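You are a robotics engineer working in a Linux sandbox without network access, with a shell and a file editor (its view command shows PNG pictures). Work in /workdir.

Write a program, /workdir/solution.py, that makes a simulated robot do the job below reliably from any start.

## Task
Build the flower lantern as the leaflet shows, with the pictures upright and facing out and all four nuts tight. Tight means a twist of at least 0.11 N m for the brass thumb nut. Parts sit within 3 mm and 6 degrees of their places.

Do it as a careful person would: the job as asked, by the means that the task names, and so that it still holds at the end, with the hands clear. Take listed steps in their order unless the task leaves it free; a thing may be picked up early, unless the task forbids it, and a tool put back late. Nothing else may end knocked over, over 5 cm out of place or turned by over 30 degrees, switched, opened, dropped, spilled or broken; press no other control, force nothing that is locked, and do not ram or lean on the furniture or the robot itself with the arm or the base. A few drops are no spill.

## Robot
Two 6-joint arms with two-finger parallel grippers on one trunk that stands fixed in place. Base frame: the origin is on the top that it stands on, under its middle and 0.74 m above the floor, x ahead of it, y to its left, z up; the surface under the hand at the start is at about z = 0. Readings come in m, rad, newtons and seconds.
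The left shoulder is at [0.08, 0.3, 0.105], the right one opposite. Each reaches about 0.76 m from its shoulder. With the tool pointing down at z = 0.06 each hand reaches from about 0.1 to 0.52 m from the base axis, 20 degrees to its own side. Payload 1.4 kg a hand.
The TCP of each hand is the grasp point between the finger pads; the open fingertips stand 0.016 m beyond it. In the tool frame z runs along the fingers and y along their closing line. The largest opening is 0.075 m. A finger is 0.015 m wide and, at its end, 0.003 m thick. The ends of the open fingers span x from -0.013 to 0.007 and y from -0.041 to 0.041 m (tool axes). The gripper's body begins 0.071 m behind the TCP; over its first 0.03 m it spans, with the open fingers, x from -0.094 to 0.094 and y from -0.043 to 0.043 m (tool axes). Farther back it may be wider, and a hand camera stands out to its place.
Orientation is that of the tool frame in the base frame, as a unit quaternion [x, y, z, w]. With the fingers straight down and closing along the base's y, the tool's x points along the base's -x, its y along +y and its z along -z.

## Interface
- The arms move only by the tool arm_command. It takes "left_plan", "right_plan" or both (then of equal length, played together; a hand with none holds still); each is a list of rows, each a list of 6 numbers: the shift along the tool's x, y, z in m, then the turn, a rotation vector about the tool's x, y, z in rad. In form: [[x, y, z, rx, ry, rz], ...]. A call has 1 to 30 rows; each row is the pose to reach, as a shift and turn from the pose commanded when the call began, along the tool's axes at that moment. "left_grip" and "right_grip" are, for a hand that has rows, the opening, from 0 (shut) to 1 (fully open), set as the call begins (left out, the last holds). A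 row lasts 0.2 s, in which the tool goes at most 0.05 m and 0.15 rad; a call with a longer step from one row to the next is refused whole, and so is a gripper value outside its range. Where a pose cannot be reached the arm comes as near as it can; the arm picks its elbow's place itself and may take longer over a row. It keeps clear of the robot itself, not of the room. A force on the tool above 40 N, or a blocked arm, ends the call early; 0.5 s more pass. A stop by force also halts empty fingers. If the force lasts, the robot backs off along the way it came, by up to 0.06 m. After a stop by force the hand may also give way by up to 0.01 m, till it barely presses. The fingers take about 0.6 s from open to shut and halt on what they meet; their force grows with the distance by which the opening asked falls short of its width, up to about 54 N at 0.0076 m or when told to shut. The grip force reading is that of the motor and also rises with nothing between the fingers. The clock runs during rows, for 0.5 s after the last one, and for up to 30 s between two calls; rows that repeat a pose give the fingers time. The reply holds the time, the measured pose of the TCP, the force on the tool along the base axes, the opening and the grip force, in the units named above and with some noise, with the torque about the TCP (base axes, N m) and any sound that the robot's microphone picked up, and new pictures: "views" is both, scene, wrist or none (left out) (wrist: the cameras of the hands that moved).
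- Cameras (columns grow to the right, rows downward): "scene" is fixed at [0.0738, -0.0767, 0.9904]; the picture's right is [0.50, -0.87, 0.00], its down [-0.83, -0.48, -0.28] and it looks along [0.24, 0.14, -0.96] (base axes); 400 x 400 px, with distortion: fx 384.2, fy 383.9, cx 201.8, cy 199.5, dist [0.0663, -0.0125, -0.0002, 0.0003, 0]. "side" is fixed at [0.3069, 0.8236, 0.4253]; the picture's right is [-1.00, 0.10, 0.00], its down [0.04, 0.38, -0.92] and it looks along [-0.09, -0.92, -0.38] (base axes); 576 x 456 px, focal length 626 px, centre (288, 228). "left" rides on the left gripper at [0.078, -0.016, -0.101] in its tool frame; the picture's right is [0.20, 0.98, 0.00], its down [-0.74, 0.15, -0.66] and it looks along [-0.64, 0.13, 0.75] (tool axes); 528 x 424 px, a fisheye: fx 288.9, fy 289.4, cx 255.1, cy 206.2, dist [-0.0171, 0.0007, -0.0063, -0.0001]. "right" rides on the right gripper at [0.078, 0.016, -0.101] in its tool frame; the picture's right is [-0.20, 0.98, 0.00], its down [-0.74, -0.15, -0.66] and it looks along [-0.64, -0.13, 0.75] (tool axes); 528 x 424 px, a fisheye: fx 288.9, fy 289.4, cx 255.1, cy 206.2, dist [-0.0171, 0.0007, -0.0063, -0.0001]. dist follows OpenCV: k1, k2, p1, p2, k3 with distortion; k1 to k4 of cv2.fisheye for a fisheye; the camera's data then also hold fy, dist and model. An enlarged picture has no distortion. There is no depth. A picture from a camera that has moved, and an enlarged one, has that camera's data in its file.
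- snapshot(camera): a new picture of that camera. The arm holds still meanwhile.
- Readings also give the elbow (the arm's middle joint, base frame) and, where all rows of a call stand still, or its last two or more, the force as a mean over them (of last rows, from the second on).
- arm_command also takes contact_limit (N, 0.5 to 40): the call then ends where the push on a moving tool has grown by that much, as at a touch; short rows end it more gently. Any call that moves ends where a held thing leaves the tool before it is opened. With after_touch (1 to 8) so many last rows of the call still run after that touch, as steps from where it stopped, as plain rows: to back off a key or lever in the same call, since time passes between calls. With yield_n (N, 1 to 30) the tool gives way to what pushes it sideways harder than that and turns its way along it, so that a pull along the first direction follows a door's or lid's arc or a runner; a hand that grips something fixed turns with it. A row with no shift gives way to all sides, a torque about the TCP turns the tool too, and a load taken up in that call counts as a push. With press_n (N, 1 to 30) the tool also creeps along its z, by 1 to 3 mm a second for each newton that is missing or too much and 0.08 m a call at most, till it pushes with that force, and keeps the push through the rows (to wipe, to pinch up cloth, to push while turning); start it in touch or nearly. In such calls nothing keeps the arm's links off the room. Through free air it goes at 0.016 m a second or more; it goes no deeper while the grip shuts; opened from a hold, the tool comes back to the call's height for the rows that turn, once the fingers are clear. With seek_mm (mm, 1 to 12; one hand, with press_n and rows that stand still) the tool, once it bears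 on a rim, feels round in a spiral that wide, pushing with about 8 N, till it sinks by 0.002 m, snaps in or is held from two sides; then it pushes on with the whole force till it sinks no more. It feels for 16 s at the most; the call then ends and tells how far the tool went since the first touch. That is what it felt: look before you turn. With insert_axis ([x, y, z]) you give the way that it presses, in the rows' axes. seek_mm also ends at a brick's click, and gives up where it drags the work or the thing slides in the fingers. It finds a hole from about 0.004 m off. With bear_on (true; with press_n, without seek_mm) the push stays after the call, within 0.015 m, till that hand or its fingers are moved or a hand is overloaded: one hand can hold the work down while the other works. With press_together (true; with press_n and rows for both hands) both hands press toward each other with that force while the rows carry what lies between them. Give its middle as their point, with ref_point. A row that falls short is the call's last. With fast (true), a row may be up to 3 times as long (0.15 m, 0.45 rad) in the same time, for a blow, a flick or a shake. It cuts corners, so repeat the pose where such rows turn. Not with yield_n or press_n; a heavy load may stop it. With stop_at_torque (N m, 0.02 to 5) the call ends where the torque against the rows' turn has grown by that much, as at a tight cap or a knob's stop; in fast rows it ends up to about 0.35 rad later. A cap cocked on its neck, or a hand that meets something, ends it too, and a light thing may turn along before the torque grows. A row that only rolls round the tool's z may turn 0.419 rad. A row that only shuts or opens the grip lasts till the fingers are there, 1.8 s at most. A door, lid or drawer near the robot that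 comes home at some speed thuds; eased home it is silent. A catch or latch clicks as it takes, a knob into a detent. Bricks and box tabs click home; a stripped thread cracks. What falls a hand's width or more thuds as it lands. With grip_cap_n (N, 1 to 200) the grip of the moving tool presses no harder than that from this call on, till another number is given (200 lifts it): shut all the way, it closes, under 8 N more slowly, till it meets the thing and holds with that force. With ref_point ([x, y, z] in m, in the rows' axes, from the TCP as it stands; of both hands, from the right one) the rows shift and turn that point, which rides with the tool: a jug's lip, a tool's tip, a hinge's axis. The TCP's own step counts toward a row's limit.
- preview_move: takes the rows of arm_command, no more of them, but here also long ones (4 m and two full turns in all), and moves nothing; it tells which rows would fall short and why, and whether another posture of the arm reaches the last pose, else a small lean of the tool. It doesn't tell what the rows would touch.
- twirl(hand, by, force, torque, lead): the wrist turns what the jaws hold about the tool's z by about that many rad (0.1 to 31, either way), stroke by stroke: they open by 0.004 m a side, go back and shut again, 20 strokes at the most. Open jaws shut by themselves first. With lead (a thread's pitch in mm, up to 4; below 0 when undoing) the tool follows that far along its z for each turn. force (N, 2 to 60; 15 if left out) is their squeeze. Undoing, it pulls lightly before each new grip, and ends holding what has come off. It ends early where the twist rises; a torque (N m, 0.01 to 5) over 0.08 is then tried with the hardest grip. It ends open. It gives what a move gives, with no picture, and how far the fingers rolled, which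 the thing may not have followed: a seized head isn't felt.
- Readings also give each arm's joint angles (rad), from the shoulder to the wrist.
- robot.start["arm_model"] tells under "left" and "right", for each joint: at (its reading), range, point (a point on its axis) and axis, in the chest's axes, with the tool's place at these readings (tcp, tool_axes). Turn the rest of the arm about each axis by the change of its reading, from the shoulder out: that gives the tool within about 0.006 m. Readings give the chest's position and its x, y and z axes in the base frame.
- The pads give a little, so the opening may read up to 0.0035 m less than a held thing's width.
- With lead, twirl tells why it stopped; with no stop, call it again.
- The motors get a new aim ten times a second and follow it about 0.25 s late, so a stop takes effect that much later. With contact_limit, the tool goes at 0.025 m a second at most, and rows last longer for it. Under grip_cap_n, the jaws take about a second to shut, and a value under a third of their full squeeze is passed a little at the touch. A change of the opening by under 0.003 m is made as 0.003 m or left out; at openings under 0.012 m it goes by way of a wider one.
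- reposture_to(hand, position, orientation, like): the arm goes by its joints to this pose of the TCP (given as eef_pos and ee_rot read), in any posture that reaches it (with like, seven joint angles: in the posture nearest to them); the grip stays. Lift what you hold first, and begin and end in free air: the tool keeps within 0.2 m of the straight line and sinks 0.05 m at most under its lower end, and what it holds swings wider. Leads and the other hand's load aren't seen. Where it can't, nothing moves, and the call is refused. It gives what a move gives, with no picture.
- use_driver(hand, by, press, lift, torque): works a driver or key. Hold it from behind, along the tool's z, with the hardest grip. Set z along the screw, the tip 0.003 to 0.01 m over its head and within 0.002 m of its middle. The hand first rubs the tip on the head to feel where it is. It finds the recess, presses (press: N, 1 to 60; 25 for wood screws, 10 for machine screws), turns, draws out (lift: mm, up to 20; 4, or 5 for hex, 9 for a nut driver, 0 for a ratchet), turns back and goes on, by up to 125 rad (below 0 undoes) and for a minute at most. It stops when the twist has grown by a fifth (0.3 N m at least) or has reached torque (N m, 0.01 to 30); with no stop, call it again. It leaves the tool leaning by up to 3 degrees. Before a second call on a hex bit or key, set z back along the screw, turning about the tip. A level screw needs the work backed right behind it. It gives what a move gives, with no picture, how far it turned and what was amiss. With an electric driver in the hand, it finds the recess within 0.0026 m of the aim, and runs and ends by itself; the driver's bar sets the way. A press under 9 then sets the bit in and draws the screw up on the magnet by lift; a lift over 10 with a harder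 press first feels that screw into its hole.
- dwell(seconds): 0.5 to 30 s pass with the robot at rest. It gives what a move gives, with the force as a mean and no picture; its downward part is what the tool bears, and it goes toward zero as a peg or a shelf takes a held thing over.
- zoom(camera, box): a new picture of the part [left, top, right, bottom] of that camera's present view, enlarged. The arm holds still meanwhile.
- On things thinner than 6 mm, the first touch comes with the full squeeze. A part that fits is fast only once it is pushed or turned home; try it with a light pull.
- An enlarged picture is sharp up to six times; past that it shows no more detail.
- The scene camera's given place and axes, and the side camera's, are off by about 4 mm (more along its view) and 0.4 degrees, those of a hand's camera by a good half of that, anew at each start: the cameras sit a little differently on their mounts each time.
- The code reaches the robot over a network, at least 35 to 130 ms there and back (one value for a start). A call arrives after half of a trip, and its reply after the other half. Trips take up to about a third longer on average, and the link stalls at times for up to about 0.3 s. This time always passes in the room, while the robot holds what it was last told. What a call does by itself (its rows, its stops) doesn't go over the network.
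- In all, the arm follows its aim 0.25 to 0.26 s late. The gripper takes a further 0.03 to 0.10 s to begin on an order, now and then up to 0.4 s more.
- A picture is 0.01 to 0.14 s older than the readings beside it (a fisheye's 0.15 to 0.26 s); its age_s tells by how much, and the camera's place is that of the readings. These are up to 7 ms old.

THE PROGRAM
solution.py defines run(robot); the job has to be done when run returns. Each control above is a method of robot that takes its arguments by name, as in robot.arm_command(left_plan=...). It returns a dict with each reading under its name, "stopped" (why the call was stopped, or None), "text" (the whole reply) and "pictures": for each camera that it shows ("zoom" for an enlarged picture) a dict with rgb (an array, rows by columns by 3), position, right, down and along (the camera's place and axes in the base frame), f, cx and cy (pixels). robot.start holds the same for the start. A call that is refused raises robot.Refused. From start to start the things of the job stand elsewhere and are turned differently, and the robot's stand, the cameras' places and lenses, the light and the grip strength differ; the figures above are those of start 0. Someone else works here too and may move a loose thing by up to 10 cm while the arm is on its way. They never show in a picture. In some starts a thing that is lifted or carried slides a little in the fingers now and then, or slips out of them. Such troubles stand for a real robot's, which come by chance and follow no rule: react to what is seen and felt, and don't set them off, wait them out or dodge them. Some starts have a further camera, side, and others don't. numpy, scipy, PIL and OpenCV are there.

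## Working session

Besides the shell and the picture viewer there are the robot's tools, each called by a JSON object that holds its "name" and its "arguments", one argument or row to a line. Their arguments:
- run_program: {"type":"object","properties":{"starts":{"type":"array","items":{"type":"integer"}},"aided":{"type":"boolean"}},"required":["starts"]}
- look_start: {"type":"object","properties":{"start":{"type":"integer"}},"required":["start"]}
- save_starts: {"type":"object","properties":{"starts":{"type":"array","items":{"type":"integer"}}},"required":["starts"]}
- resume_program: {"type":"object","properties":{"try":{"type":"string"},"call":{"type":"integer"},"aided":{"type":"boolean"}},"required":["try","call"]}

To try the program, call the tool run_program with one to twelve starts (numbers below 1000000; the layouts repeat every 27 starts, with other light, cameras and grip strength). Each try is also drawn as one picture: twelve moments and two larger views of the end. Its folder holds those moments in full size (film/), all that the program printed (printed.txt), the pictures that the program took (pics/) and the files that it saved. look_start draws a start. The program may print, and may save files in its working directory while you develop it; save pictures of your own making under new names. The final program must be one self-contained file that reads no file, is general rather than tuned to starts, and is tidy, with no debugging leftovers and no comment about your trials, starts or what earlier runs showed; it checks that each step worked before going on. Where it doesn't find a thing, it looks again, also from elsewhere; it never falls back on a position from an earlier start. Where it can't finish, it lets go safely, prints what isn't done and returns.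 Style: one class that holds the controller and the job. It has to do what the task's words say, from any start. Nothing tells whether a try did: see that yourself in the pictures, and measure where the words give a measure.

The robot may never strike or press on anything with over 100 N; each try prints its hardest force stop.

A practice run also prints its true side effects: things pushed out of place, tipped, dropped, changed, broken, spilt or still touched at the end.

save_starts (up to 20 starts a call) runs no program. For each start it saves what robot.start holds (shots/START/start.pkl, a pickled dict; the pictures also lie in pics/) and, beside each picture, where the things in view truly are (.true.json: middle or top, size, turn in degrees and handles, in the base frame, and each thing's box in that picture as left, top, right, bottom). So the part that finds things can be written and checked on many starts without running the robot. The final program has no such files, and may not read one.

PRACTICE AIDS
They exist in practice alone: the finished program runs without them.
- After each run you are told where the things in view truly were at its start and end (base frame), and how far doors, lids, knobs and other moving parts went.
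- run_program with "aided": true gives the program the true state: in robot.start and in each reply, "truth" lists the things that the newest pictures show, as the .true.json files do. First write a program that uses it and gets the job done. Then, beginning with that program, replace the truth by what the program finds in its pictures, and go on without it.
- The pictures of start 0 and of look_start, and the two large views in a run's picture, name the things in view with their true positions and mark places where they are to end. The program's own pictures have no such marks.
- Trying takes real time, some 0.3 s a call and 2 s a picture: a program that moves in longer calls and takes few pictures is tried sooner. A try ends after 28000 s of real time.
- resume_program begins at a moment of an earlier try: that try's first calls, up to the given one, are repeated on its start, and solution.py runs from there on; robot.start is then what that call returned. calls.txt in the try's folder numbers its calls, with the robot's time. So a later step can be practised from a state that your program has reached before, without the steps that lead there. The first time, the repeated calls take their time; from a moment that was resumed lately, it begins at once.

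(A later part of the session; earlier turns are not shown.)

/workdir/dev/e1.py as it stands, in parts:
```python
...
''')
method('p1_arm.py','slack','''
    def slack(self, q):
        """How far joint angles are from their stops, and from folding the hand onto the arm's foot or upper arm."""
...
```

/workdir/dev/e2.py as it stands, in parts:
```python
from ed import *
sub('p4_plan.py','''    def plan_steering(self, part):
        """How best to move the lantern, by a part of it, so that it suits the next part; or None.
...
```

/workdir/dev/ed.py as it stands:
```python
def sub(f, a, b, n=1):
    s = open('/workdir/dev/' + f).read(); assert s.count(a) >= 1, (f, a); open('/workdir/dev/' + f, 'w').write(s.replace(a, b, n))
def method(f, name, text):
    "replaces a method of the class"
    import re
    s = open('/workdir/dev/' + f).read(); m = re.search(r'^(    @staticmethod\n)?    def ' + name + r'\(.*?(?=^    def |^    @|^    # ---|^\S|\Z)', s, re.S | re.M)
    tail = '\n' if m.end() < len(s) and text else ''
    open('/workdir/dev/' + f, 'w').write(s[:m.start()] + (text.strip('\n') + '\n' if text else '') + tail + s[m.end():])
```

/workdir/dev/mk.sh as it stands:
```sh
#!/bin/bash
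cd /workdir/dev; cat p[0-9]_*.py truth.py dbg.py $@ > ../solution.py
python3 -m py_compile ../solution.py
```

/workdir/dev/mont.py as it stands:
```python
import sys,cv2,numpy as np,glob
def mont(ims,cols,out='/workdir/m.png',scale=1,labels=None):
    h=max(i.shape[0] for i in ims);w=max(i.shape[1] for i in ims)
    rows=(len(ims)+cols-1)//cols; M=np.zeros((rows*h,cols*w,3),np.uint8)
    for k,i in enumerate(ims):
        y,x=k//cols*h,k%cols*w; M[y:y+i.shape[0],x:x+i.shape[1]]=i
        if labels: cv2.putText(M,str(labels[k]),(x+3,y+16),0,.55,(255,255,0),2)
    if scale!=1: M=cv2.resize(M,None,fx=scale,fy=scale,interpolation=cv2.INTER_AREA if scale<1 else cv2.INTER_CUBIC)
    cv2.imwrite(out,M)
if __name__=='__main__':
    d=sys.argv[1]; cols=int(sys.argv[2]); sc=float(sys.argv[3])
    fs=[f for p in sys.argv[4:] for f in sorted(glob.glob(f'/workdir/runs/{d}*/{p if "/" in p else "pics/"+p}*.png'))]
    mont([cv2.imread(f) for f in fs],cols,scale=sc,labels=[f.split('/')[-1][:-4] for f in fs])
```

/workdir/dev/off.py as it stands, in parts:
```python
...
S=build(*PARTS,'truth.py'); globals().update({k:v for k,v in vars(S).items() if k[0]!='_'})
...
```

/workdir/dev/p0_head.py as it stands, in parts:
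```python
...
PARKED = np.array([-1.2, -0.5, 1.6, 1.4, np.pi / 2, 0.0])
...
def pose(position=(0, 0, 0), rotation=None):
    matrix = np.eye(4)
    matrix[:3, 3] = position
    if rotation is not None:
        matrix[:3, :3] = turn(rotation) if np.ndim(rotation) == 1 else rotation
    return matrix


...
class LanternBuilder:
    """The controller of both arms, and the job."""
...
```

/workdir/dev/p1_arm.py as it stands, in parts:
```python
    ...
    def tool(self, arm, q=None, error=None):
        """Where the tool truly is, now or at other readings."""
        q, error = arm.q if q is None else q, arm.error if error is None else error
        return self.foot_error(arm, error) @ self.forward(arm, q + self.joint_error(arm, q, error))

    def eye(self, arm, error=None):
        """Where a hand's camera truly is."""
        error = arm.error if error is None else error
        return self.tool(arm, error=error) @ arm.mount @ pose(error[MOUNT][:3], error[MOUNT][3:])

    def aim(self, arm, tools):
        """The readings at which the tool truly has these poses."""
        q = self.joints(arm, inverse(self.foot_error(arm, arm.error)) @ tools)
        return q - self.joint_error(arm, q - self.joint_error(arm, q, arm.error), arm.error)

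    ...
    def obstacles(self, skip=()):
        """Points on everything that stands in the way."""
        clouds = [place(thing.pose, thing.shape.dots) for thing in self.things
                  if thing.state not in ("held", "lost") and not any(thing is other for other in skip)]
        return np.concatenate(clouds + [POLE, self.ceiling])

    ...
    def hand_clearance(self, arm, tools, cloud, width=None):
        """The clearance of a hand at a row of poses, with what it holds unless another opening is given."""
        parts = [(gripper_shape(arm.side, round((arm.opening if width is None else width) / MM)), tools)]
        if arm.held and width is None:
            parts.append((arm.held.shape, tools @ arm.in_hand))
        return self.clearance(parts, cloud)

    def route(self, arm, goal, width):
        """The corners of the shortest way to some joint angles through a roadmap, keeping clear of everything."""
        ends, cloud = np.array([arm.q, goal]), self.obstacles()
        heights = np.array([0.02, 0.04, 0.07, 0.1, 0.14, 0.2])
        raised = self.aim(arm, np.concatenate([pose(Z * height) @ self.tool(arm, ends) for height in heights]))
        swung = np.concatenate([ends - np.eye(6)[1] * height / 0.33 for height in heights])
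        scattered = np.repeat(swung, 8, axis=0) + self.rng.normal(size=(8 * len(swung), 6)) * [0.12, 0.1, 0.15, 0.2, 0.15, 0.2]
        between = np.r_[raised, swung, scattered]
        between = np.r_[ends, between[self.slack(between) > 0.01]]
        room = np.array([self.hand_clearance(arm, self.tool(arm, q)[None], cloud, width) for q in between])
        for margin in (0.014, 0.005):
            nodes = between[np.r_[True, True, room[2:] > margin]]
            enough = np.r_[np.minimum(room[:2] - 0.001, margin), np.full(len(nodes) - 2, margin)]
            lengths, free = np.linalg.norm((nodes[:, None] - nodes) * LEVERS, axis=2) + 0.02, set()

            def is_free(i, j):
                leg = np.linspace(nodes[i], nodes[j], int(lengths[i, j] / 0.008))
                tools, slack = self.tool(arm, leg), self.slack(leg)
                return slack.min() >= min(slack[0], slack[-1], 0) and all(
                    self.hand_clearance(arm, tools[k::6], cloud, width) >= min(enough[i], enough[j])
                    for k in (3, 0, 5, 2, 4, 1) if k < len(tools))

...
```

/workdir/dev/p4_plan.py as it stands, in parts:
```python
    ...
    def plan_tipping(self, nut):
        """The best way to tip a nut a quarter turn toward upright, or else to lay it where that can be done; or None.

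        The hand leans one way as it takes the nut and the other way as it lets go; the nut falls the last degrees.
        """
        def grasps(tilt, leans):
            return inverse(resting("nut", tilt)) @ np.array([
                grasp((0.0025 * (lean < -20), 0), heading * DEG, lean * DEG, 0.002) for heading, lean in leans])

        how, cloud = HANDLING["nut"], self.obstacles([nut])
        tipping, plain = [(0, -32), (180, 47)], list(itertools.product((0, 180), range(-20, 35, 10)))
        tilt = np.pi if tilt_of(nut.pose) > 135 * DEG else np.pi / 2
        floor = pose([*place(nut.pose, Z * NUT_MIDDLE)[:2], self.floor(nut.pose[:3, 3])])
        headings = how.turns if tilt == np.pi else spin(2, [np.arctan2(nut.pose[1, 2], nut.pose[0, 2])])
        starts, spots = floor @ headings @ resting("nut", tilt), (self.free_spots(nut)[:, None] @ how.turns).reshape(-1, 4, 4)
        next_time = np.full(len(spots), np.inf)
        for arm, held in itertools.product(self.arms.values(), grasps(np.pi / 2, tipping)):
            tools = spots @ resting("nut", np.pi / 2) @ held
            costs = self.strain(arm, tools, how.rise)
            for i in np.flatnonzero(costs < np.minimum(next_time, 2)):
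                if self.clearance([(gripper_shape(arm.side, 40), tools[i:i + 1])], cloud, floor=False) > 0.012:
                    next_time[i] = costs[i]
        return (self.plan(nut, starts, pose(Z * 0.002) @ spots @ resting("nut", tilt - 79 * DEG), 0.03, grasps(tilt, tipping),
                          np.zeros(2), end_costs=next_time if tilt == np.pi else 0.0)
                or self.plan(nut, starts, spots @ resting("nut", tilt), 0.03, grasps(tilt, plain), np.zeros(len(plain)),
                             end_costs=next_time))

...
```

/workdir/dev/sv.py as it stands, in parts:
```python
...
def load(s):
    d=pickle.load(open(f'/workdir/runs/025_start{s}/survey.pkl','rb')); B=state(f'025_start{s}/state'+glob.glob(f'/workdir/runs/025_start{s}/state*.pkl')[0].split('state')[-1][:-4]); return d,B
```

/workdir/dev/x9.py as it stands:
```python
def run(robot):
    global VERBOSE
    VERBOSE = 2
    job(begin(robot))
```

```bash
cd /workdir/dev && cat > e3.py <<'E'
from ed import *
sub('p4_plan.py','end_costs=next_time if tilt == np.pi else 0.0)','end_costs=np.minimum(next_time, 5) * (tilt == np.pi))')
sub('p4_plan.py','np.minimum(next_time, 2))','np.minimum(next_time, 2.5))')
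E
python3 e3.py; for seed in 2 3; do SEED=$seed python3 mock.py 2 10 18 20 22 > /tmp/m$seed.txt & done; wait; for seed in 4 5; do SEED=$seed python3 mock.py 2 10 18 20 22 > /tmp/m$seed.txt & done; wait; sort -n /tmp/m[2-5].txt | sed -e 's/can:.*fra:/fra:/' | cut -c1-220; ./mk.sh xh.py x9.py
```

```text
 2 664s 296c 102l cpu17 fra: r1.4 nut: l2.2 Tl1.8 l2.4 Tr1.5 FAIL Trouble('the right hand finds no free way') advance:1830 f:41 set_aside:1432 set_down:1416 travel:671 route:664
 2 948s 478c 136l cpu20 fra: r1.4 nut: l2.3 Tl1.8 l2.6 Tr1.5 l2.7 l2.9 roo: l1.1 r 30 39 29 38
 2 965s 482c 135l cpu18 fra: l1.3 nut: l2.3 Tl1.7 l2.4 Tr1.5 l2.6 l2.8 roo: l1.0 r 29 39 30 38
 2 991s 464c 134l cpu19 fra: r1.2 nut: l2.2 Tl1.7 l3.0 Tr1.4 l2.6 l2.9 roo: l1.0 r 29 38 30 39
10 353s 171c 76l cpu16 fra: r0.8 nut: Tr2.7 Tr1.8 FAIL Trouble('the right hand finds no free way') advance:1830 f:41 set_aside:1432 set_down:1416 travel:671 route:664
10 354s 175c 76l cpu17 fra: r0.7 nut: Tr2.5 Tr1.8 FAIL Trouble('the right hand finds no free way') advance:1830 f:41 set_aside:1432 set_down:1416 travel:671 route:664
10 930s 456c 128l cpu19 fra: r1.0 nut: Tr2.9 Tr1.7 r2.6 r2.5 r2.6 r2.4 roo: r0.8 r 22 29 29 34
10 958s 441c 130l cpu24 fra: r1.1 nut: Tr6.5 r2.6 r2.5 Tr3.3 r2.5 Tr2.3 r3.7 roo: r0.8 r 29 29 22 35
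18 1000s 487c 135l cpu20 fra: l1.2 nut: l2.2 Tr2.1 Tl1.4 r3.4 l2.6 l2.5 roo: l0.9 r 28 38 30 37
18 1001s 480c 135l cpu19 fra: l1.1 nut: l2.2 Tr2.4 Tl1.4 r3.4 l2.3 l2.8 roo: l0.8 r 38 28 30 37
18 1017s 493c 135l cpu20 fra: l1.2 nut: l2.2 Tr2.1 Tl1.4 r3.4 l2.6 l2.5 roo: l0.9 r 28 38 30 37
18 973s 497c 133l cpu22 fra: l1.2 nut: l2.3 Tr2.0 Tr1.4 l2.6 l2.6 l2.9 roo: l0.9 r 37 38 30 28
20 936s 488c 139l cpu20 fra: l4.3 nut: l2.4 Tr3.1 Tl1.5 Sl0.2 l2.6 l2.7 l2.8 roo: l0.9 r 38 40 29 32
20 941s 445c 124l cpu18 fra: l4.3 nut: Sl0.2 l2.2 Tl2.5 l2.5 Tl2.1 l2.4 l2.7 roo: l0.6 r 38 31 26 34
20 973s 494c 136l cpu22 fra: l4.3 nut: l2.2 Tr3.1 Tl1.5 l3.8 l2.6 l2.7 roo: l1.0 r 40 31 29 38
20 985s 489c 132l cpu20 fra: l4.3 nut: l2.1 Tr3.2 Tl1.5 r3.7 l2.6 l2.6 roo: l0.8 r 40 31 29 38
22 948s 450c 130l cpu19 fra: r0.8 nut: r2.4 Tr1.8 Sr0.2 r2.6 Sr0.2 r2.6 r2.5 roo: r1.0 r 37 36 27 28
22 958s 446c 129l cpu19 fra: r0.8 nut: Sr0.1 r2.3 Tr1.7 Sr0.1 r2.4 r2.5 r2.4 roo: r0.8 r 37 36 27 29
22 991s 496c 132l cpu29 fra: r1.1 nut: r2.6 Tr1.7 Sr0.2 r2.8 Sr0.2 r2.5 r2.4 roo: r1.0 r 33 33 26 39
22 997s 541c 135l cpu27 fra: r1.1 nut: r2.6 Tr1.8 Sr0.3 r2.8 Sr0.3 r2.4 r2.8 roo: r1.0 r 38 33 25 31
```

```bash
cd /workdir/dev && cat > t36.py <<'E'
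import mock
from mock import *
old=S.LanternBuilder.route
def new(B,arm,goal,width):
    try: return old(B,arm,goal,width)
    except Trouble:
        cloud=B.obstacles(); ends=np.array([arm.q,goal])
        print('q',ends,'slack',B.slack(ends),'room',[B.hand_clearance(arm,B.tool(arm,q)[None],cloud,width) for q in ends],[B.tool(arm,q)[:3,3]*1e3 for q in ends])
        raise
S.LanternBuilder.route=new
src=open('mock.py').read().split("if __name__=='__main__':")[1]
import textwrap; exec(textwrap.dedent(src))
E
(SEED=3 python3 t36.py 10 2; SEED=4 python3 t36.py 10 ) > /tmp/a.txt & (SEED=5 python3 t36.py 10 2;  SEED=4 python3 t36.py 2) > /tmp/b.txt; wait; cat /tmp/a.txt /tmp/b.txt | sed -e 's/can:.*fra:/fra:/' | cut -c1-250
```

```text
q [[-1.38 -0.31  2.56  0.32  0.83 -0.97]
 [ 1.08  0.29  2.02  1.11  2.04 -0.95]] slack [0.21 0.31] room [np.float64(0.02706432584832439), np.float64(0.0264681305450605)] [array([ 184.33, -531.74,   42.56]), array([ 251.64, -154.18,   60.43])]
10 354s 175c 76l cpu18 fra: r0.7 nut: Tr2.5 Tr1.8 FAIL Trouble('the right hand finds no free way') advance:1830 f:6 set_aside:1432 set_down:1416 travel:671 new:5 route:664
q [[ 0.6   0.28  2.1   0.07  1.27 -0.32]
 [ 1.3   0.32  1.99  1.12  2.13 -1.28]] slack [0.58 0.34] room [np.float64(0.026313260942873902), np.float64(0.023905442266568225)] [array([409.96,  -7.19,  51.15]), array([248.81, -56.42,  60.02])]
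 2 664s 296c 102l cpu18 fra: r1.4 nut: l2.2 Tl1.8 l2.4 Tr1.5 FAIL Trouble('the right hand finds no free way') advance:1830 f:6 set_aside:1432 set_down:1416 travel:671 new:5 route:664
10 930s 456c 128l cpu22 fra: r1.0 nut: Tr2.9 Tr1.7 r2.6 r2.5 r2.6 r2.4 roo: r0.8 r 22 29 29 34
q [[-1.44 -0.24  2.5   0.41  0.75 -1.  ]
 [ 1.11  0.18  2.05  1.16  1.98 -0.9 ]] slack [0.23 0.27] room [np.float64(0.02704699103326487), np.float64(0.026484050714058866)] [array([ 184.45, -531.31,   42.51]), array([ 251.66, -154.21,   60.44])]
10 353s 171c 76l cpu17 fra: r0.8 nut: Tr2.7 Tr1.8 FAIL Trouble('the right hand finds no free way') advance:1830 f:6 set_aside:1432 set_down:1416 travel:671 new:5 route:664
 2 991s 464c 134l cpu19 fra: r1.2 nut: l2.2 Tl1.7 l3.0 Tr1.4 l2.6 l2.9 roo: l1.0 r 29 38 30 39
 2 948s 478c 136l cpu24 fra: r1.4 nut: l2.3 Tl1.8 l2.6 Tr1.5 l2.7 l2.9 roo: l1.1 r 30 39 29 38
```

```bash
cd /workdir/dev && cat > t37.py <<'E'
import mock
from mock import *
old=S.LanternBuilder.route
def new(B,arm,goal,width):
    try: return old(B,arm,goal,width)
    except Trouble:
        pickle.dump(({k:v for k,v in vars(B).items() if k!='robot' and not callable(v)},arm.name,goal,width),open(f'/tmp/route{sys.argv[1]}.pkl','wb')); raise
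S.LanternBuilder.route=new
src=open('mock.py').read().split("if __name__=='__main__':")[1]
import textwrap; exec(textwrap.dedent(src))
E
SEED=3 python3 t37.py 10 >/dev/null & SEED=3 python3 t37.py 2 > /dev/null; wait; cat > t38.py <<'E'
from off import *
for n in (2,10):
    d,name,goal,width=pickle.load(open(f'/tmp/route{n}.pkl','rb')); B=S.LanternBuilder.__new__(S.LanternBuilder); vars(B).update(d); arm=B.arms[name]
    cloud=B.obstacles(); print(n,B.base.pose[:2,3])
    for e in (arm.q,goal):
        for h in (0,.02,.04,.07,.1,.14,.2):
            qs=[B.aim(arm,pose(Z*h)@B.tool(arm,e)),e-np.eye(6)[1]*h/.33]
            print('  ',h,*[f'slack {B.slack(q):.2f} room {B.hand_clearance(arm,B.tool(arm,q)[None],cloud,width)*1e3:.0f} at {np.round(B.tool(arm,q)[:3,3]*1e3)}' for q in qs])
    ok=0; t=time.time()
    for k in range(5):
        try: B.route(arm,goal,width); ok+=1
        except Trouble: pass
    print('ok',ok,time.time()-t)
E
python3 t38.py
```

```text
2 [0.31 0.07]
   0 slack 0.58 room 26 at [410.  -7.  51.] slack 0.58 room 26 at [410.  -7.  51.]
   0.02 slack 0.58 room 30 at [410.  -7.  71.] slack 0.58 room 30 at [412.  -6.  78.]
   0.04 slack 0.58 room 30 at [410.  -7.  91.] slack 0.58 room 30 at [413.  -5. 104.]
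   0.07 slack 0.59 room 30 at [410.  -7. 121.] slack 0.58 room 30 at [411.  -6. 144.]
   0.1 slack 0.59 room 30 at [410.  -7. 151.] slack 0.58 room 30 at [406.  -9. 183.]
   0.14 slack 0.58 room 30 at [410.  -7. 191.] slack 0.58 room 30 at [396. -17. 235.]
   0.2 slack 0.52 room 30 at [410.  -7. 251.] slack 0.58 room 30 at [371. -34. 308.]
   0 slack 0.34 room 24 at [249. -56.  60.] slack 0.34 room 24 at [249. -56.  60.]
   0.02 slack 0.33 room 30 at [249. -56.  80.] slack 0.34 room 30 at [249. -54.  76.]
   0.04 slack 0.27 room 30 at [249. -56. 100.] slack 0.34 room 30 at [249. -53.  92.]
   0.07 slack 0.15 room 30 at [249. -56. 130.] slack 0.34 room 30 at [249. -53. 117.]
   0.1 slack 0.03 room 30 at [249. -56. 160.] slack 0.34 room 30 at [248. -55. 141.]
   0.14 slack -0.13 room 30 at [249. -56. 200.] slack 0.34 room 30 at [246. -61. 173.]
   0.2 slack -0.39 room 30 at [249. -56. 260.] slack 0.34 room 30 at [241. -77. 219.]
ok 4 16.6090350151062
10 [ 0.34 -0.23]
   0 slack 0.21 room 27 at [ 184. -532.   43.] slack 0.21 room 27 at [ 184. -532.   43.]
   0.02 slack 0.22 room 30 at [ 184. -532.   63.] slack 0.21 room 30 at [ 185. -535.   57.]
   0.04 slack 0.24 room 30 at [ 184. -532.   83.] slack 0.21 room 30 at [ 185. -538.   71.]
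   0.07 slack 0.27 room 30 at [ 184. -532.  113.] slack 0.21 room 30 at [ 186. -541.   93.]
   0.1 slack 0.31 room 30 at [ 184. -532.  143.] slack 0.21 room 30 at [ 186. -541.  114.]
   0.14 slack 0.35 room 30 at [ 184. -532.  183.] slack 0.21 room 30 at [ 185. -539.  143.]
   0.2 slack 0.39 room 30 at [ 184. -532.  243.] slack 0.21 room 30 at [ 183. -530.  186.]
   0 slack 0.31 room 26 at [ 252. -154.   60.] slack 0.31 room 26 at [ 252. -154.   60.]
   0.02 slack 0.30 room 30 at [ 252. -154.   80.] slack 0.31 room 30 at [ 253. -152.   73.]
   0.04 slack 0.27 room 30 at [ 252. -154.  100.] slack 0.31 room 30 at [ 254. -150.   85.]
   0.07 slack 0.15 room 29 at [ 252. -154.  130.] slack 0.31 room 30 at [ 255. -149.  104.]
   0.1 slack 0.03 room 30 at [ 252. -154.  160.] slack 0.31 room 29 at [ 255. -149.  123.]
   0.14 slack -0.13 room 30 at [ 252. -154.  200.] slack 0.31 room 30 at [ 253. -152.  148.]
   0.2 slack -0.38 room 30 at [ 252. -154.  260.] slack 0.31 room 30 at [ 249. -162.  185.]
ok 0 23.18259906768799
```

```bash
cd /workdir/dev && cat > e4.py <<'E'
from ed import *
sub('p1_arm.py','''        scattered = np.repeat(swung, 8, axis=0) + self.rng.normal(size=(8 * len(swung), 6)) * [0.12, 0.1, 0.15, 0.2, 0.15, 0.2]
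        between = np.r_[raised, swung, scattered]
        between = np.r_[ends, between[self.slack(between) > 0.01]]
        room = np.array([self.hand_clearance(arm, self.tool(arm, q)[None], cloud, width) for q in between])
        for margin in (0.014, 0.005):
            nodes = between[np.r_[True, True, room[2:] > margin]]
            enough = np.r_[np.minimum(room[:2] - 0.001, margin), np.full(len(nodes) - 2, margin)]
''','''        high = np.c_[ends[:, 0], np.tile(PARKED[1:], (2, 1))]
        plain = np.r_[ends, raised, swung, high, (high + ends) / 2, (high + swung[-4:-2]) / 2]
        scattered = np.repeat(swung, 6, axis=0) + self.rng.normal(size=(6 * len(swung), 6)) * [0.12, 0.1, 0.15, 0.2, 0.15, 0.2]
        for margin, nodes in itertools.product((0.014, 0.005), (plain, np.r_[plain, scattered])):
            room = np.array([self.hand_clearance(arm, self.tool(arm, q)[None], cloud, width) for q in nodes])
            nodes = nodes[np.r_[True, True, ((room > margin) & (self.slack(nodes) > 0.01))[2:]]]
            enough = np.r_[np.minimum(room[:2] - 0.001, margin), np.full(len(nodes) - 2, margin)]
''')
E
python3 e4.py; python3 t38.py | grep ok; (SEED=3 python3 mock.py 0 2 4 6 8 10 12 14 17 19 21 23 25 > /tmp/m1.txt & SEED=3 python3 mock.py 1 3 5 7 9 11 13 16 18 20 22 24 26 > /tmp/m2.txt; wait); sort -n /tmp/m1.txt /tmp/m2.txt | sed -e 's/can:.*fra:/fra:/' | cut -c1-200; ./mk.sh xh.py x9.py
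```

```text
ok 5 2.755113363265991
ok 5 8.36333155632019
 0 976s 511c 128l cpu14 fra: l1.2 nut: Sl0.2 l2.3 l2.4 l2.4 l3.0 roo: l0.9 r 38 26 32 33
 1 943s 481c 132l cpu16 fra: r0.9 nut: Sr0.2 r3.1 r2.7 Sr0.2 r2.9 Sr0.2 r2.6 roo: r0.7 r 38 36 29 27
 2 987s 474c 134l cpu16 fra: r1.4 nut: l2.2 Tl1.8 l2.4 Tr1.5 l2.6 l3.0 roo: l1.1 r 30 39 29 38
 3 899s 431c 126l cpu13 fra: l1.0 nut: l2.1 l2.6 l2.6 l2.9 roo: l0.7 r 37 35 28 26
 4 945s 414c 121l cpu13 fra: l1.1 nut: l2.3 l2.4 l2.5 l2.5 roo: l0.6 r 20 33 27 28
 5 870s 407c 115l cpu14 fra: l1.2 nut: l2.2 l3.4 l2.3 l2.8 roo: l0.7 r 26 39 32 34
 6 946s 493c 131l cpu13 fra: l1.2 nut: Sl0.3 l2.2 l2.4 l2.6 l2.9 roo: l0.9 r 38 40 29 31
 7 951s 474c 129l cpu13 fra: l1.0 nut: l2.1 l2.3 l2.6 r2.9 roo: l0.8 r 38 38 29 30
 8 924s 433c 121l cpu13 fra: r0.7 nut: r2.5 r2.6 r2.5 r2.6 roo: r0.7 r 36 34 27 25
 9 936s 439c 124l cpu16 fra: r0.8 nut: r2.2 r2.6 Sr0.1 r4.2 r4.0 roo: r0.7 r 38 36 29 27
10 925s 426c 126l cpu19 fra: r0.7 nut: Tr2.5 Tr1.8 r3.1 r2.3 r2.3 r2.6 roo: r0.6 r 34 32 23 26
11 886s 441c 124l cpu15 fra: r1.0 nut: r4.0 r2.6 r2.6 r2.8 roo: r1.0 r 36 34 40 28
12 934s 447c 125l cpu14 fra: l1.1 nut: l2.3 l2.4 r2.8 l2.5 roo: l0.7 r 36 23 30 31
13 923s 450c 121l cpu15 fra: r1.2 nut: Sr0.2 r3.4 r2.6 r4.1 r2.4 roo: r0.8 r 33 39 33 26
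14 917s 451c 126l cpu15 fra: r1.0 nut: Sr0.1 r2.3 r2.5 r2.6 r4.1 roo: r0.7 r 43 40 35 31
16 895s 438c 122l cpu15 fra: r0.9 nut: r2.3 r2.6 r2.7 r2.9 roo: r0.8 r 35 37 29 26
17 920s 462c 122l cpu14 fra: l1.1 nut: l2.3 l2.3 l2.3 l2.7 roo: l0.6 r 33 40 27 35
18 1015s 495c 135l cpu16 fra: l1.2 nut: l2.2 Tr2.1 Tl1.4 r3.4 l2.6 l2.5 roo: l0.9 r 28 38 30 37
19 928s 420c 125l cpu16 fra: l1.2 nut: Sl0.2 l2.3 l2.3 l2.3 l2.7 roo: l1.4 r 38 25 33 32
20 942s 445c 124l cpu20 fra: l4.3 nut: Sl0.2 l2.2 Tl2.5 l2.5 Tl2.1 l2.4 l2.7 roo: l0.6 r 38 31 26 34
21 967s 424c 120l cpu14 fra: r0.7 nut: r3.1 r2.8 r2.3 r2.5 roo: r0.9 r 34 26 32 23
22 941s 446c 130l cpu17 fra: r0.8 nut: r2.4 Tr1.8 Sr0.2 r2.7 Sr0.2 r2.6 r2.5 roo: r1.0 r 37 36 27 28
23 876s 446c 124l cpu18 fra: r1.1 nut: r2.8 r2.7 r2.6 r2.8 roo: r0.9 r 38 32 32 25
24 929s 471c 127l cpu17 fra: r1.1 nut: Sr0.2 r4.4 r4.2 r3.8 r2.6 roo: r1.0 r 32 38 26 33
25 959s 424c 124l cpu21 fra: l1.0 nut: l2.2 l2.3 r2.9 l2.7 roo: l0.7 r 34 33 25 24
26 919s 431c 121l cpu15 fra: r0.7 nut: r2.3 r2.6 r2.4 r2.7 roo: r0.7 r 38 35 30 26
```

{"name": "run_program", "arguments": {
  "starts": [136,141,145,148,149,155],
  "aided": true
}}

```text
start 136: the program ran to its end; ended at 1340 s after 968 calls; force stops 0; side effects: none; picture: runs/030_start136/film.png
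truly, at the start (base frame, m): lantern base middle [0.434, -0.241, 0.077], turned 109.0 degrees; battery candle middle [0.488, -0.535, 0.04], turned -152.0 degrees; grooved corner post middle [0.269, -0.125, 0.06], turned -90.0 degrees; grooved corner post middle [0.333, -0.125, 0.06], turned -90.0 degrees; grooved corner post middle [0.397, -0.125, 0.06], turned -90.0 degrees; grooved corner post middle [0.461, -0.125, 0.06], turned -90.0 degrees; flower panel middle [0.272, -0.025, 0.056], turned -90.0 degrees; flower panel middle [0.336, -0.025, 0.056], turned -90.0 degrees; flower panel middle [0.4, -0.025, 0.056], turned -90.0 degrees; flower panel middle [0.464, -0.025, 0.056], turned -90.0 degrees; lantern top frame middle [0.425, -0.41, 0.022], turned -90.0 degrees; lantern roof middle [0.157, -0.559, 0.021], turned 1.0 degrees; brass thumb nut middle [0.366, -0.499, 0.016], turned 36.0 degrees; brass thumb nut middle [0.319, -0.28, 0.016], turned -49.0 degrees; brass thumb nut middle [0.261, -0.36, 0.016], turned 90.0 degrees; brass thumb nut middle [0.154, -0.432, 0.007], turned -19.0 degrees
truly, at the end (base frame, m): lantern base middle [0.406, -0.215, 0.077], turned -143.0 degrees; battery candle middle [0.406, -0.215, 0.056], turned -39.0 degrees; grooved corner post middle [0.397, -0.278, 0.076], turned 37.0 degrees; grooved corner post middle [0.469, -0.224, 0.076], turned 37.0 degrees; grooved corner post middle [0.343, -0.207, 0.076], turned 37.0 degrees; grooved corner post middle [0.415, -0.152, 0.076], turned 36.0 degrees; flower panel middle [0.37, -0.242, 0.079], turned -53.0 degrees; flower panel middle [0.433, -0.251, 0.079], turned 37.0 degrees; flower panel middle [0.442, -0.188, 0.079], turned 127.0 degrees; flower panel middle [0.379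, -0.179, 0.079], turned -143.0 degrees; lantern top frame middle [0.405, -0.215, 0.131], turned -53.0 degrees; lantern roof middle [0.405, -0.216, 0.148], turned 127.0 degrees; brass thumb nut middle [0.469, -0.224, 0.142], turned 29.0 degrees; brass thumb nut middle [0.415, -0.152, 0.142], turned 0.0 degrees; brass thumb nut middle [0.398, -0.278, 0.142], turned 109.0 degrees; brass thumb nut middle [0.343, -0.207, 0.142], turned 76.0 degrees
The lantern is built.
1340 s

start 141: the program ran to its end; ended at 1216 s after 960 calls; force stops 0; side effects: none; picture: runs/030_start141/film.png
truly, at the start (base frame, m): lantern base middle [0.405, 0.124, 0.077], turned 5.0 degrees; battery candle middle [0.482, -0.166, 0.04], turned 151.0 degrees; grooved corner post middle [0.263, 0.22, 0.06], turned -90.0 degrees; grooved corner post middle [0.327, 0.221, 0.06], turned -90.0 degrees; grooved corner post middle [0.391, 0.221, 0.06], turned -90.0 degrees; grooved corner post middle [0.455, 0.222, 0.06], turned -90.0 degrees; flower panel middle [0.264, 0.32, 0.056], turned -90.0 degrees; flower panel middle [0.328, 0.321, 0.056], turned -90.0 degrees; flower panel middle [0.392, 0.321, 0.056], turned -90.0 degrees; flower panel middle [0.456, 0.322, 0.056], turned -90.0 degrees; lantern top frame middle [0.421, -0.063, 0.022], turned -90.0 degrees; lantern roof middle [0.232, -0.13, 0.03], turned 87.0 degrees; brass thumb nut middle [0.308, -0.014, 0.016], turned 90.0 degrees; brass thumb nut middle [0.312, 0.023, 0.016], turned -149.0 degrees; brass thumb nut middle [0.265, 0.023, 0.016], turned 132.0 degrees; brass thumb nut middle [0.283, -0.054, 0.016], turned -65.0 degrees
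truly, at the end (base frame, m): lantern base middle [0.374, 0.135, 0.077], turned 71.0 degrees; battery candle middle [0.375, 0.135, 0.056], turned -152.0 degrees; grooved corner post middle [0.401, 0.077, 0.076], turned -19.0 degrees; grooved corner post middle [0.316, 0.107, 0.076], turned -21.0 degrees; grooved corner post middle [0.346, 0.192, 0.076], turned -19.0 degrees; grooved corner post middle [0.431, 0.163, 0.076], turned -19.0 degrees; flower panel middle [0.331, 0.149, 0.079], turned -109.0 degrees; flower panel middle [0.416, 0.12, 0.079], turned 71.0 degrees; flower panel middle [0.358, 0.091, 0.079], turned -19.0 degrees; flower panel middle [0.388, 0.177, 0.079], turned 161.0 degrees; lantern top frame middle [0.373, 0.135, 0.131], turned -109.0 degrees; lantern roof middle [0.374, 0.136, 0.148], turned 161.0 degrees; brass thumb nut middle [0.431, 0.162, 0.142], turned 61.0 degrees; brass thumb nut middle [0.402, 0.077, 0.142], turned -173.0 degrees; brass thumb nut middle [0.346, 0.192, 0.142], turned 129.0 degrees; brass thumb nut middle [0.317, 0.107, 0.142], turned -123.0 degrees
Trying again: the candle is not where it was
Trying again: the lantern is not where it was
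Trying again: the left hand was stopped on its way
The lantern is built.
1216 s

start 145: the program ran to its end; ended at 1468 s after 1073 calls; force stops 0; side effects: none; picture: runs/030_start145/film.png
truly, at the start (base frame, m): lantern base middle [0.365, -0.251, 0.077], turned -90.0 degrees; battery candle middle [0.379, -0.523, 0.04], turned 61.0 degrees; grooved corner post middle [0.269, -0.125, 0.06], turned -90.0 degrees; grooved corner post middle [0.333, -0.125, 0.06], turned -90.0 degrees; grooved corner post middle [0.397, -0.125, 0.06], turned -90.0 degrees; grooved corner post middle [0.461, -0.125, 0.06], turned -90.0 degrees; flower panel middle [0.272, -0.025, 0.056], turned -90.0 degrees; flower panel middle [0.336, -0.025, 0.056], turned -90.0 degrees; flower panel middle [0.4, -0.025, 0.056], turned -90.0 degrees; flower panel middle [0.464, -0.025, 0.056], turned -90.0 degrees; lantern top frame middle [0.46, -0.406, 0.022], turned 79.0 degrees; lantern roof middle [0.284, -0.474, 0.03], turned -177.0 degrees; brass thumb nut middle [0.472, -0.276, 0.016], turned 97.0 degrees; brass thumb nut middle [0.33, -0.398, 0.016], turned -172.0 degrees; brass thumb nut middle [0.274, -0.362, 0.016], turned 144.0 degrees; brass thumb nut middle [0.193, -0.534, 0.007], turned 62.0 degrees
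truly, at the end (base frame, m): lantern base middle [0.322, -0.238, 0.077], turned 8.0 degrees; battery candle middle [0.376, -0.094, 0.028], turned -122.0 degrees; grooved corner post middle [0.373, -0.277, 0.076], turned 8.0 degrees; grooved corner post middle [0.36, -0.187, 0.076], turned 9.0 degrees; grooved corner post middle [0.283, -0.289, 0.076], turned 8.0 degrees; grooved corner post middle [0.271, -0.199, 0.076], turned 9.0 degrees; flower panel middle [0.277, -0.245, 0.079], turned -82.0 degrees; flower panel middle [0.327, -0.283, 0.079], turned 8.0 degrees; flower panel middle [0.367, -0.233, 0.079], turned 99.0 degrees; flower panel middle [0.315, -0.193, 0.079], turned -172.0 degrees; lantern top frame middle [0.322, -0.239, 0.131], turned 98.0 degrees; lantern roof middle [0.322, -0.238, 0.148], turned -82.0 degrees; brass thumb nut middle [0.36, -0.187, 0.142], turned 47.0 degrees; brass thumb nut middle [0.372, -0.276, 0.142], turned 175.0 degrees; brass thumb nut middle [0.271, -0.2, 0.142], turned 165.0 degrees; brass thumb nut middle [0.283, -0.289, 0.142], turned 116.0 degrees
Trying again: the panel does not go into its place
Trying again: the panel does not go into its place
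Trying again: the panel does not go into its place
Trying again: the lantern is not where it was
Trying again: a nut does not become tight
Trying again: the nut is not where it was
The lantern is built.
1468 s

start 148: the program ran to its end; ended at 1057 s after 778 calls; force stops 0; side effects: none; picture: runs/030_start148/film.png
truly, at the start (base frame, m): lantern base middle [0.42, -0.239, 0.077], turned -108.0 degrees; battery candle middle [0.435, -0.522, 0.04], turned -90.0 degrees; grooved corner post middle [0.269, -0.125, 0.06], turned -90.0 degrees; grooved corner post middle [0.333, -0.125, 0.06], turned -90.0 degrees; grooved corner post middle [0.397, -0.125, 0.06], turned -90.0 degrees; grooved corner post middle [0.461, -0.125, 0.06], turned -90.0 degrees; flower panel middle [0.272, -0.025, 0.056], turned -90.0 degrees; flower panel middle [0.336, -0.025, 0.056], turned -90.0 degrees; flower panel middle [0.4, -0.025, 0.056], turned -90.0 degrees; flower panel middle [0.464, -0.025, 0.056], turned -90.0 degrees; lantern top frame middle [0.448, -0.412, 0.022], turned -71.0 degrees; lantern roof middle [0.262, -0.586, 0.026], turned 113.0 degrees; brass thumb nut middle [0.307, -0.281, 0.016], turned -71.0 degrees; brass thumb nut middle [0.488, -0.523, 0.016], turned -136.0 degrees; brass thumb nut middle [0.288, -0.335, 0.016], turned 127.0 degrees; brass thumb nut middle [0.147, -0.426, 0.007], turned -121.0 degrees
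truly, at the end (base frame, m): lantern base middle [0.416, -0.227, 0.077], turned 63.0 degrees; battery candle middle [0.417, -0.227, 0.056], turned 138.0 degrees; grooved corner post middle [0.477, -0.208, 0.076], turned 63.0 degrees; grooved corner post middle [0.397, -0.166, 0.076], turned 63.0 degrees; grooved corner post middle [0.436, -0.288, 0.076], turned 63.0 degrees; grooved corner post middle [0.355, -0.247, 0.076], turned 63.0 degrees; flower panel middle [0.396, -0.268, 0.079], turned -27.0 degrees; flower panel middle [0.457, -0.248, 0.079], turned 63.0 degrees; flower panel middle [0.437, -0.187, 0.079], turned 153.0 degrees; flower panel middle [0.376, -0.207, 0.079], turned -117.0 degrees; lantern top frame middle [0.416, -0.226, 0.131], turned -117.0 degrees; lantern roof middle [0.416, -0.227, 0.148], turned 153.0 degrees; brass thumb nut middle [0.436, -0.288, 0.142], turned -70.0 degrees; brass thumb nut middle [0.477, -0.208, 0.142], turned -145.0 degrees; brass thumb nut middle [0.397, -0.166, 0.142], turned 138.0 degrees; brass thumb nut middle [0.356, -0.246, 0.142], turned -62.0 degrees
The lantern is built.
1057 s

start 149: the program ran to its end; ended at 983 s after 749 calls; force stops 1, the hardest at 40 N; side effects: none; picture: runs/030_start149/film.png
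truly, at the start (base frame, m): lantern base middle [0.444, -0.244, 0.077], turned -84.0 degrees; battery candle middle [0.375, -0.507, 0.04], turned 6.0 degrees; grooved corner post middle [0.281, -0.124, 0.06], turned -91.0 degrees; grooved corner post middle [0.345, -0.125, 0.06], turned -91.0 degrees; grooved corner post middle [0.409, -0.126, 0.06], turned -91.0 degrees; grooved corner post middle [0.473, -0.127, 0.06], turned -91.0 degrees; flower panel middle [0.285, -0.024, 0.056], turned -91.0 degrees; flower panel middle [0.349, -0.025, 0.056], turned -91.0 degrees; flower panel middle [0.413, -0.026, 0.056], turned -91.0 degrees; flower panel middle [0.477, -0.027, 0.056], turned -91.0 degrees; lantern top frame middle [0.432, -0.411, 0.022], turned -91.0 degrees; lantern roof middle [0.283, -0.532, 0.03], turned 5.0 degrees; brass thumb nut middle [0.328, -0.216, 0.016], turned 43.0 degrees; brass thumb nut middle [0.32, -0.411, 0.016], turned 89.0 degrees; brass thumb nut middle [0.269, -0.358, 0.016], turned 89.0 degrees; brass thumb nut middle [0.189, -0.492, 0.007], turned -26.0 degrees
truly, at the end (base frame, m): lantern base middle [0.461, -0.2, 0.077], turned -7.0 degrees; battery candle middle [0.46, -0.199, 0.056], turned 73.0 degrees; grooved corner post middle [0.501, -0.249, 0.076], turned -6.0 degrees; grooved corner post middle [0.41, -0.239, 0.076], turned -7.0 degrees; grooved corner post middle [0.511, -0.16, 0.076], turned -9.0 degrees; grooved corner post middle [0.422, -0.149, 0.076], turned -7.0 degrees; flower panel middle [0.416, -0.193, 0.079], turned -97.0 degrees; flower panel middle [0.455, -0.244, 0.079], turned -7.0 degrees; flower panel middle [0.505, -0.205, 0.079], turned 84.0 degrees; flower panel middle [0.466, -0.154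, 0.079], turned 173.0 degrees; lantern top frame middle [0.461, -0.199, 0.131], turned -97.0 degrees; lantern roof middle [0.283, -0.532, 0.03], turned 5.0 degrees; brass thumb nut middle [0.328, -0.216, 0.016], turned 43.0 degrees; brass thumb nut middle [0.511, -0.16, 0.145], turned -109.0 degrees; brass thumb nut middle [0.411, -0.239, 0.142], turned 82.0 degrees; brass thumb nut middle [0.421, -0.15, 0.142], turned 5.0 degrees
Trying again: the lantern is not where it was
Trying again: the lantern is not where it was
Trying again: the right hand was stopped on its way
Trying again: the right hand was stopped on its way
Trying again: the right hand was stopped on its way
Trying again: the right hand was stopped on its way
Trying again: the right hand was stopped on its way
Trying again: the right hand was stopped on its way
Trying again: the right hand was stopped on its way
Trying again: the right hand was stopped on its way
Trying again: the right hand was stopped on its way
Trying again: the right hand was stopped on its way
Giving up: the same step keeps failing
Not done: nut, roof
983 s

start 155: the program ran to its end; ended at 1305 s after 1046 calls; force stops 0; side effects: none; picture: runs/030_start155/film.png
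truly, at the start (base frame, m): lantern base middle [0.365, 0.1, 0.077], turned -90.0 degrees; battery candle middle [0.475, 0.042, 0.04], turned -15.0 degrees; grooved corner post middle [0.269, 0.225, 0.06], turned -90.0 degrees; grooved corner post middle [0.333, 0.225, 0.06], turned -90.0 degrees; grooved corner post middle [0.397, 0.225, 0.06], turned -90.0 degrees; grooved corner post middle [0.461, 0.225, 0.06], turned -90.0 degrees; flower panel middle [0.272, 0.325, 0.056], turned -90.0 degrees; flower panel middle [0.336, 0.325, 0.056], turned -90.0 degrees; flower panel middle [0.4, 0.325, 0.056], turned -90.0 degrees; flower panel middle [0.464, 0.325, 0.056], turned -90.0 degrees; lantern top frame middle [0.449, -0.163, 0.017], turned 88.0 degrees; lantern roof middle [0.207, -0.082, 0.026], turned -11.0 degrees; brass thumb nut middle [0.442, -0.064, 0.016], turned 135.0 degrees; brass thumb nut middle [0.299, -0.146, 0.016], turned 7.0 degrees; brass thumb nut middle [0.258, 0.018, 0.016], turned -114.0 degrees; brass thumb nut middle [0.287, -0.247, 0.007], turned -3.0 degrees
truly, at the end (base frame, m): lantern base middle [0.346, 0.126, 0.077], turned -51.0 degrees; battery candle middle [0.345, 0.126, 0.056], turned 9.0 degrees; grooved corner post middle [0.339, 0.062, 0.076], turned -51.0 degrees; grooved corner post middle [0.282, 0.132, 0.076], turned -51.0 degrees; grooved corner post middle [0.353, 0.189, 0.076], turned -53.0 degrees; grooved corner post middle [0.409, 0.119, 0.076], turned -49.0 degrees; flower panel middle [0.317, 0.16, 0.079], turned -141.0 degrees; flower panel middle [0.375, 0.09, 0.079], turned 39.0 degrees; flower panel middle [0.38, 0.154, 0.079], turned 129.0 degrees; flower panel middle [0.31, 0.097, 0.079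], turned -51.0 degrees; lantern top frame middle [0.346, 0.126, 0.131], turned 129.0 degrees; lantern roof middle [0.345, 0.126, 0.148], turned 39.0 degrees; brass thumb nut middle [0.409, 0.119, 0.142], turned 101.0 degrees; brass thumb nut middle [0.352, 0.189, 0.142], turned -25.0 degrees; brass thumb nut middle [0.282, 0.133, 0.142], turned -157.0 degrees; brass thumb nut middle [0.339, 0.062, 0.142], turned -51.0 degrees
Trying again: the post does not go into its place
The lantern is built.
1305 s
```

```bash
cd /workdir/runs; grep -E "==|TROUBLE|SEATED|FOUND|SURVEYED|STOPPED|not settled|STEERED|TWIST|END" 030_start145/log.txt | cut -c1-170 | head -90
```

```text
[28 36s 55r] FOUND base[ 360 -249    9]t0 T[-4.6  2.4 -0.5] tilt 0.0/0
[28 36s 57r] FOUND post[ 392 -123    9]t0 T[-5.1  2.3  0. ] tilt 0.0/0
[28 36s 58r] FOUND post[ 264 -123    9]t0 T[-4.9  2.2  0. ] tilt 0.0/0
[28 36s 58r] FOUND post[ 456 -123    9]t0 T[-5.2  2.3 -0. ] tilt 0.0/0
[28 36s 59r] FOUND post[ 328 -123    9]t0 T[-5.   2.3  0.1] tilt 0.0/0
[28 36s 66r] FOUND panel[392 -23   9]t0 T[-5.7  2.3  0.6] tilt 3.0/3
[28 36s 70r] FOUND panel[328 -23   9]t0 T[-5.5  2.3  0.6] tilt 3.0/3
[28 36s 73r] FOUND panel[456 -23   9]t0 T[-5.4  2.   0.3] tilt 3.0/3
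[28 36s 80r] FOUND frame[ 455 -404   18]t0 T[-4.9  2.1  0. ] tilt 0.1/0
[28 36s 82r] FOUND candle[ 374 -522    9]t0 T[-4.5  1.1 -0.5] tilt 0.0/0
[28 36s 83r] FOUND roof[ 279 -470    9]t0 T[-5.1  3.9 -0.6] tilt 0.0/0
[28 36s 85r] FOUND nut[ 269 -359    9]t0 T[-5.   2.9 -0. ] tilt 0.0/0
[28 36s 86r] FOUND nut[ 466 -273    9]t0 T[-5.5  2.8 -0. ] tilt 0.0/0
[28 36s 87r] FOUND nut[ 325 -395    9]t0 T[-5.3  3.1 -0. ] tilt 0.0/0
[50 87s 145r] FOUND nut[ 188 -532   14]t180 T[-4.6  1.8 -0. ] tilt 180.0/180
[59 108s 175r] FOUND panel[264 -23   9]t0 T[-5.5  2.2  0.4] tilt 3.1/3
[59 108s 175r] SURVEYED lost: []
[59 108s 175r] == INSTALL candle right at [ 374.48 -521.9     9.04] lean 20 cost 0.9
[82 136s 220r]    SEATED candle [-0.79  0.57  0.42]mm [-0.69 -0.65  0.02]deg
[82 136s 220r] == INSTALL post right at [ 264.04 -122.82    9.05] lean 20 cost 1.0
[115 170s 302r]    SEATED post [ 0.02 -0.16  0.24]mm [-0.18 -0.69  0.23]deg
[115 170s 302r] == INSTALL post right at [ 327.95 -122.74    9.09] lean 20 cost 1.0
[149 202s 380r]    SEATED post [ 0.25 -0.23  0.47]mm [ 0.01 -0.45  0.03]deg
[149 202s 380r] == INSTALL post right at [ 391.91 -122.75    9.04] lean 20 cost 1.1
[176 228s 452r]    SEATED post [ 0.39 -0.12  0.26]mm [-0.06 -0.46  0.05]deg
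[176 228s 452r] == INSTALL post right at [ 455.78 -122.73    8.99] lean 25 cost 1.1
[206 257s 525r]    SEATED post [ 0.35  0.22  0.34]mm [-0.05 -0.59 -0.13]deg
[206 257s 525r] == INSTALL panel right at [263.94 -22.85   9.01] lean 20 cost 1.0
[265 318s 735r] TROUBLE the panel does not go into its place advance:1841 install:1539 insert:1528
[266 319s 740r] == INSTALL panel right held cost 1.5
[315 363s 926r] TROUBLE the panel does not go into its place advance:1822 install:1539 insert:1528
[316 364s 930r] == INSTALL panel right held cost 1.3
[365 409s 1112r] TROUBLE the panel does not go into its place advance:1822 install:1539 insert:1528
[386 433s 1176r] FOUND panel[264 -23   9]t0 T[-6.3  1.9  0.3] tilt 3.2/5
[386 433s 1176r] SURVEYED lost: []
[386 433s 1176r] == INSTALL panel right at [264.04 -23.16   8.87] lean 20 cost 1.0
[401 453s 1210r] TROUBLE the lantern is not where it was advance:1841 install:1539 insert:1512 sight:1452 view_lantern:1287
[410 468s 1238r] FOUND base[ 392 -214    9]t0 T[-4.3  2.7 -0.5] tilt 0.0/0
[410 468s 1238r] SURVEYED lost: []
[410 468s 1238r] == INSTALL panel right held cost 0.4
[433 497s 1301r]    SEATED panel [-0.   -0.06  0.14]mm [ 0.11 -0.03  0.12]deg
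[433 497s 1301r] == STEER panel right at [ 368.32 -176.56   31.06] lean 15 cost 8.8 turn -100 [-61.82 -13.37]
[447 515s 1354r]    STEERED [ 1.72 -5.65  0.04]mm [-0.03  0.06  3.71]deg
[447 515s 1354r] == INSTALL panel right at [327.99 -22.73   9.17] lean 20 cost 0.9
[476 549s 1429r]    SEATED panel [ 0.09  0.    0.23]mm [-0.07  0.15  0.68]deg
[476 549s 1429r] == STEER panel right at [ 312.28 -193.55   31.17] lean 15 cost 3.9 turn -90 [-2.07  4.55]
[488 563s 1466r]    STEERED [ 0.91 -3.27 -0.06]mm [-0.04  0.06  4.77]deg
[488 563s 1466r] == INSTALL panel right at [391.84 -22.71   9.18] lean 20 cost 1.0
[515 597s 1544r]    SEATED panel [ 0.   -0.    0.16]mm [ 0.12 -0.16  0.99]deg
[515 597s 1545r] == STEER panel right at [ 351.45 -272.62   31.01] lean 15 cost 1.6 turn -90 [ 1.91  6.81]
[528 612s 1587r]    STEERED [-3.27  6.44 -0.  ]mm [-0.06 -0.    4.19]deg
[528 612s 1587r] == INSTALL panel right at [456.16 -22.96   8.82] lean 20 cost 1.2
[559 649s 1671r]    SEATED panel [ 0.14  0.    0.2 ]mm [-0.1   0.61 -0.39]deg
[559 649s 1671r] == INSTALL frame right at [ 455.08 -403.87   18.03] lean 10 cost 0.8
[584 673s 1712r]    SEATED frame [-0.55  0.25  0.12]mm [ 0.07  0.01 -0.19]deg
[584 673s 1713r] == SET_ASIDE nut right at [ 188.39 -532.21   14.  ] lean 148 cost 6.5
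[605 705s 1751r] == INSTALL nut right at [ 268.98 -359.09    8.99] lean 10 cost 2.6
[627 727s 1793r]    SEATED nut [-0.02  0.39  5.32]mm [-0.49  0.76 -0.19]deg
[679 853s 2165r]    TWIST 0.15 [  0.     3.39  10.35   6.92   5.01   1.39   3.13   5.41  11.82  14.28  15.03]
[693 868s 2198r]    TWIST 0.177 [  0.     0.79  15.68  16.15  17.73  14.47]
[704 879s 2227r]    TWIST 0.173 [  0.     4.1   12.5   17.26  16.09]
[720 894s 2271r]    TWIST 0.176 [  0.     1.13   4.74   4.35   3.53   1.95   8.19  13.73  17.56  16.57  12.04]
[736 909s 2319r]    TWIST 0.183 [  0.     1.55   5.43   0.09   1.02   9.05   0.4    8.3   18.26  17.74  14.22]
[738 909s 2323r] TROUBLE a nut does not become tight advance:1825 fasten:1806 screw:1614
[764 961s 2437r]    TWIST 0.193 [  0.     2.59   6.77   1.1    1.98   7.18  15.36  19.31  17.08]
[765 962s 2440r] == INSTALL nut right at [ 324.7  -394.85    9.  ] lean 10 cost 2.5
[786 985s 2483r]    SEATED nut [ 0.13  0.74  5.36]mm [-0.36 -0.16  0.11]deg
[837 1085s 2707r]    TWIST 0.259 [  0.     2.64   8.28   6.93   3.38   0.24   2.98  16.31  19.33  22.77  25.88]
[838 1086s 2708r] == SET_ASIDE nut right at [ 461.51 -514.48   18.1 ] lean 100 cost 2.9
[841 1090s 2716r] TROUBLE the nut is not where it was advance:1830 set_aside:1430 take:1344
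[849 1100s 2728r] FOUND nut[ 361 -519   18]t90 T[-5.2  2.1  1. ] tilt 90.0/90
[849 1100s 2728r] SURVEYED lost: []
[849 1100s 2729r] == SET_ASIDE nut right at [ 360.79 -519.31   18.1 ] lean 90 cost 3.0
[867 1122s 2765r] == SET_ASIDE nut right at [ 356.01 -526.7    18.1 ] lean -43 cost 2.0
[885 1153s 2809r] == INSTALL nut right at [ 249.25 -156.39   10.  ] lean 5 cost 3.5
[908 1178s 2854r]    SEATED nut [ 0.12  0.21  5.14]mm [-0.38  0.    0.05]deg
[941 1278s 3077r] STOPPED arm_command stopped in row 8 (right hand): the held thing left the tool; the commanded pose is now the measured one
[961 1299s 3132r]    TWIST 0.181 [  0.     2.3   14.85  12.3    9.78   7.48   2.54   0.65   7.02  14.67  18.07]
[975 1314s 3173r]    TWIST 0.195 [  0.     1.24  16.51  18.15  19.53  18.18]
[976 1315s 3175r] == INSTALL nut right at [ 466.48 -273.18    8.97] lean 10 cost 2.6
[1002 1340s 3233r]    SEATED nut [ 0.31  0.39  5.28]mm [-0.12  0.33 -0.03]deg
[1047 1435s 3496r]    TWIST 0.23 [  0.     4.18  14.91  17.31  22.97  19.62]
[1048 1436s 3497r] == INSTALL roof right at [ 278.93 -470.13    9.01] lean 10 cost 0.8
[1072 1463s 3554r]    SEATED roof [-0.06 -0.04  0.19]mm [ 0.31  0.03  0.09]deg
[1073 1468s 3557r] END []
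```

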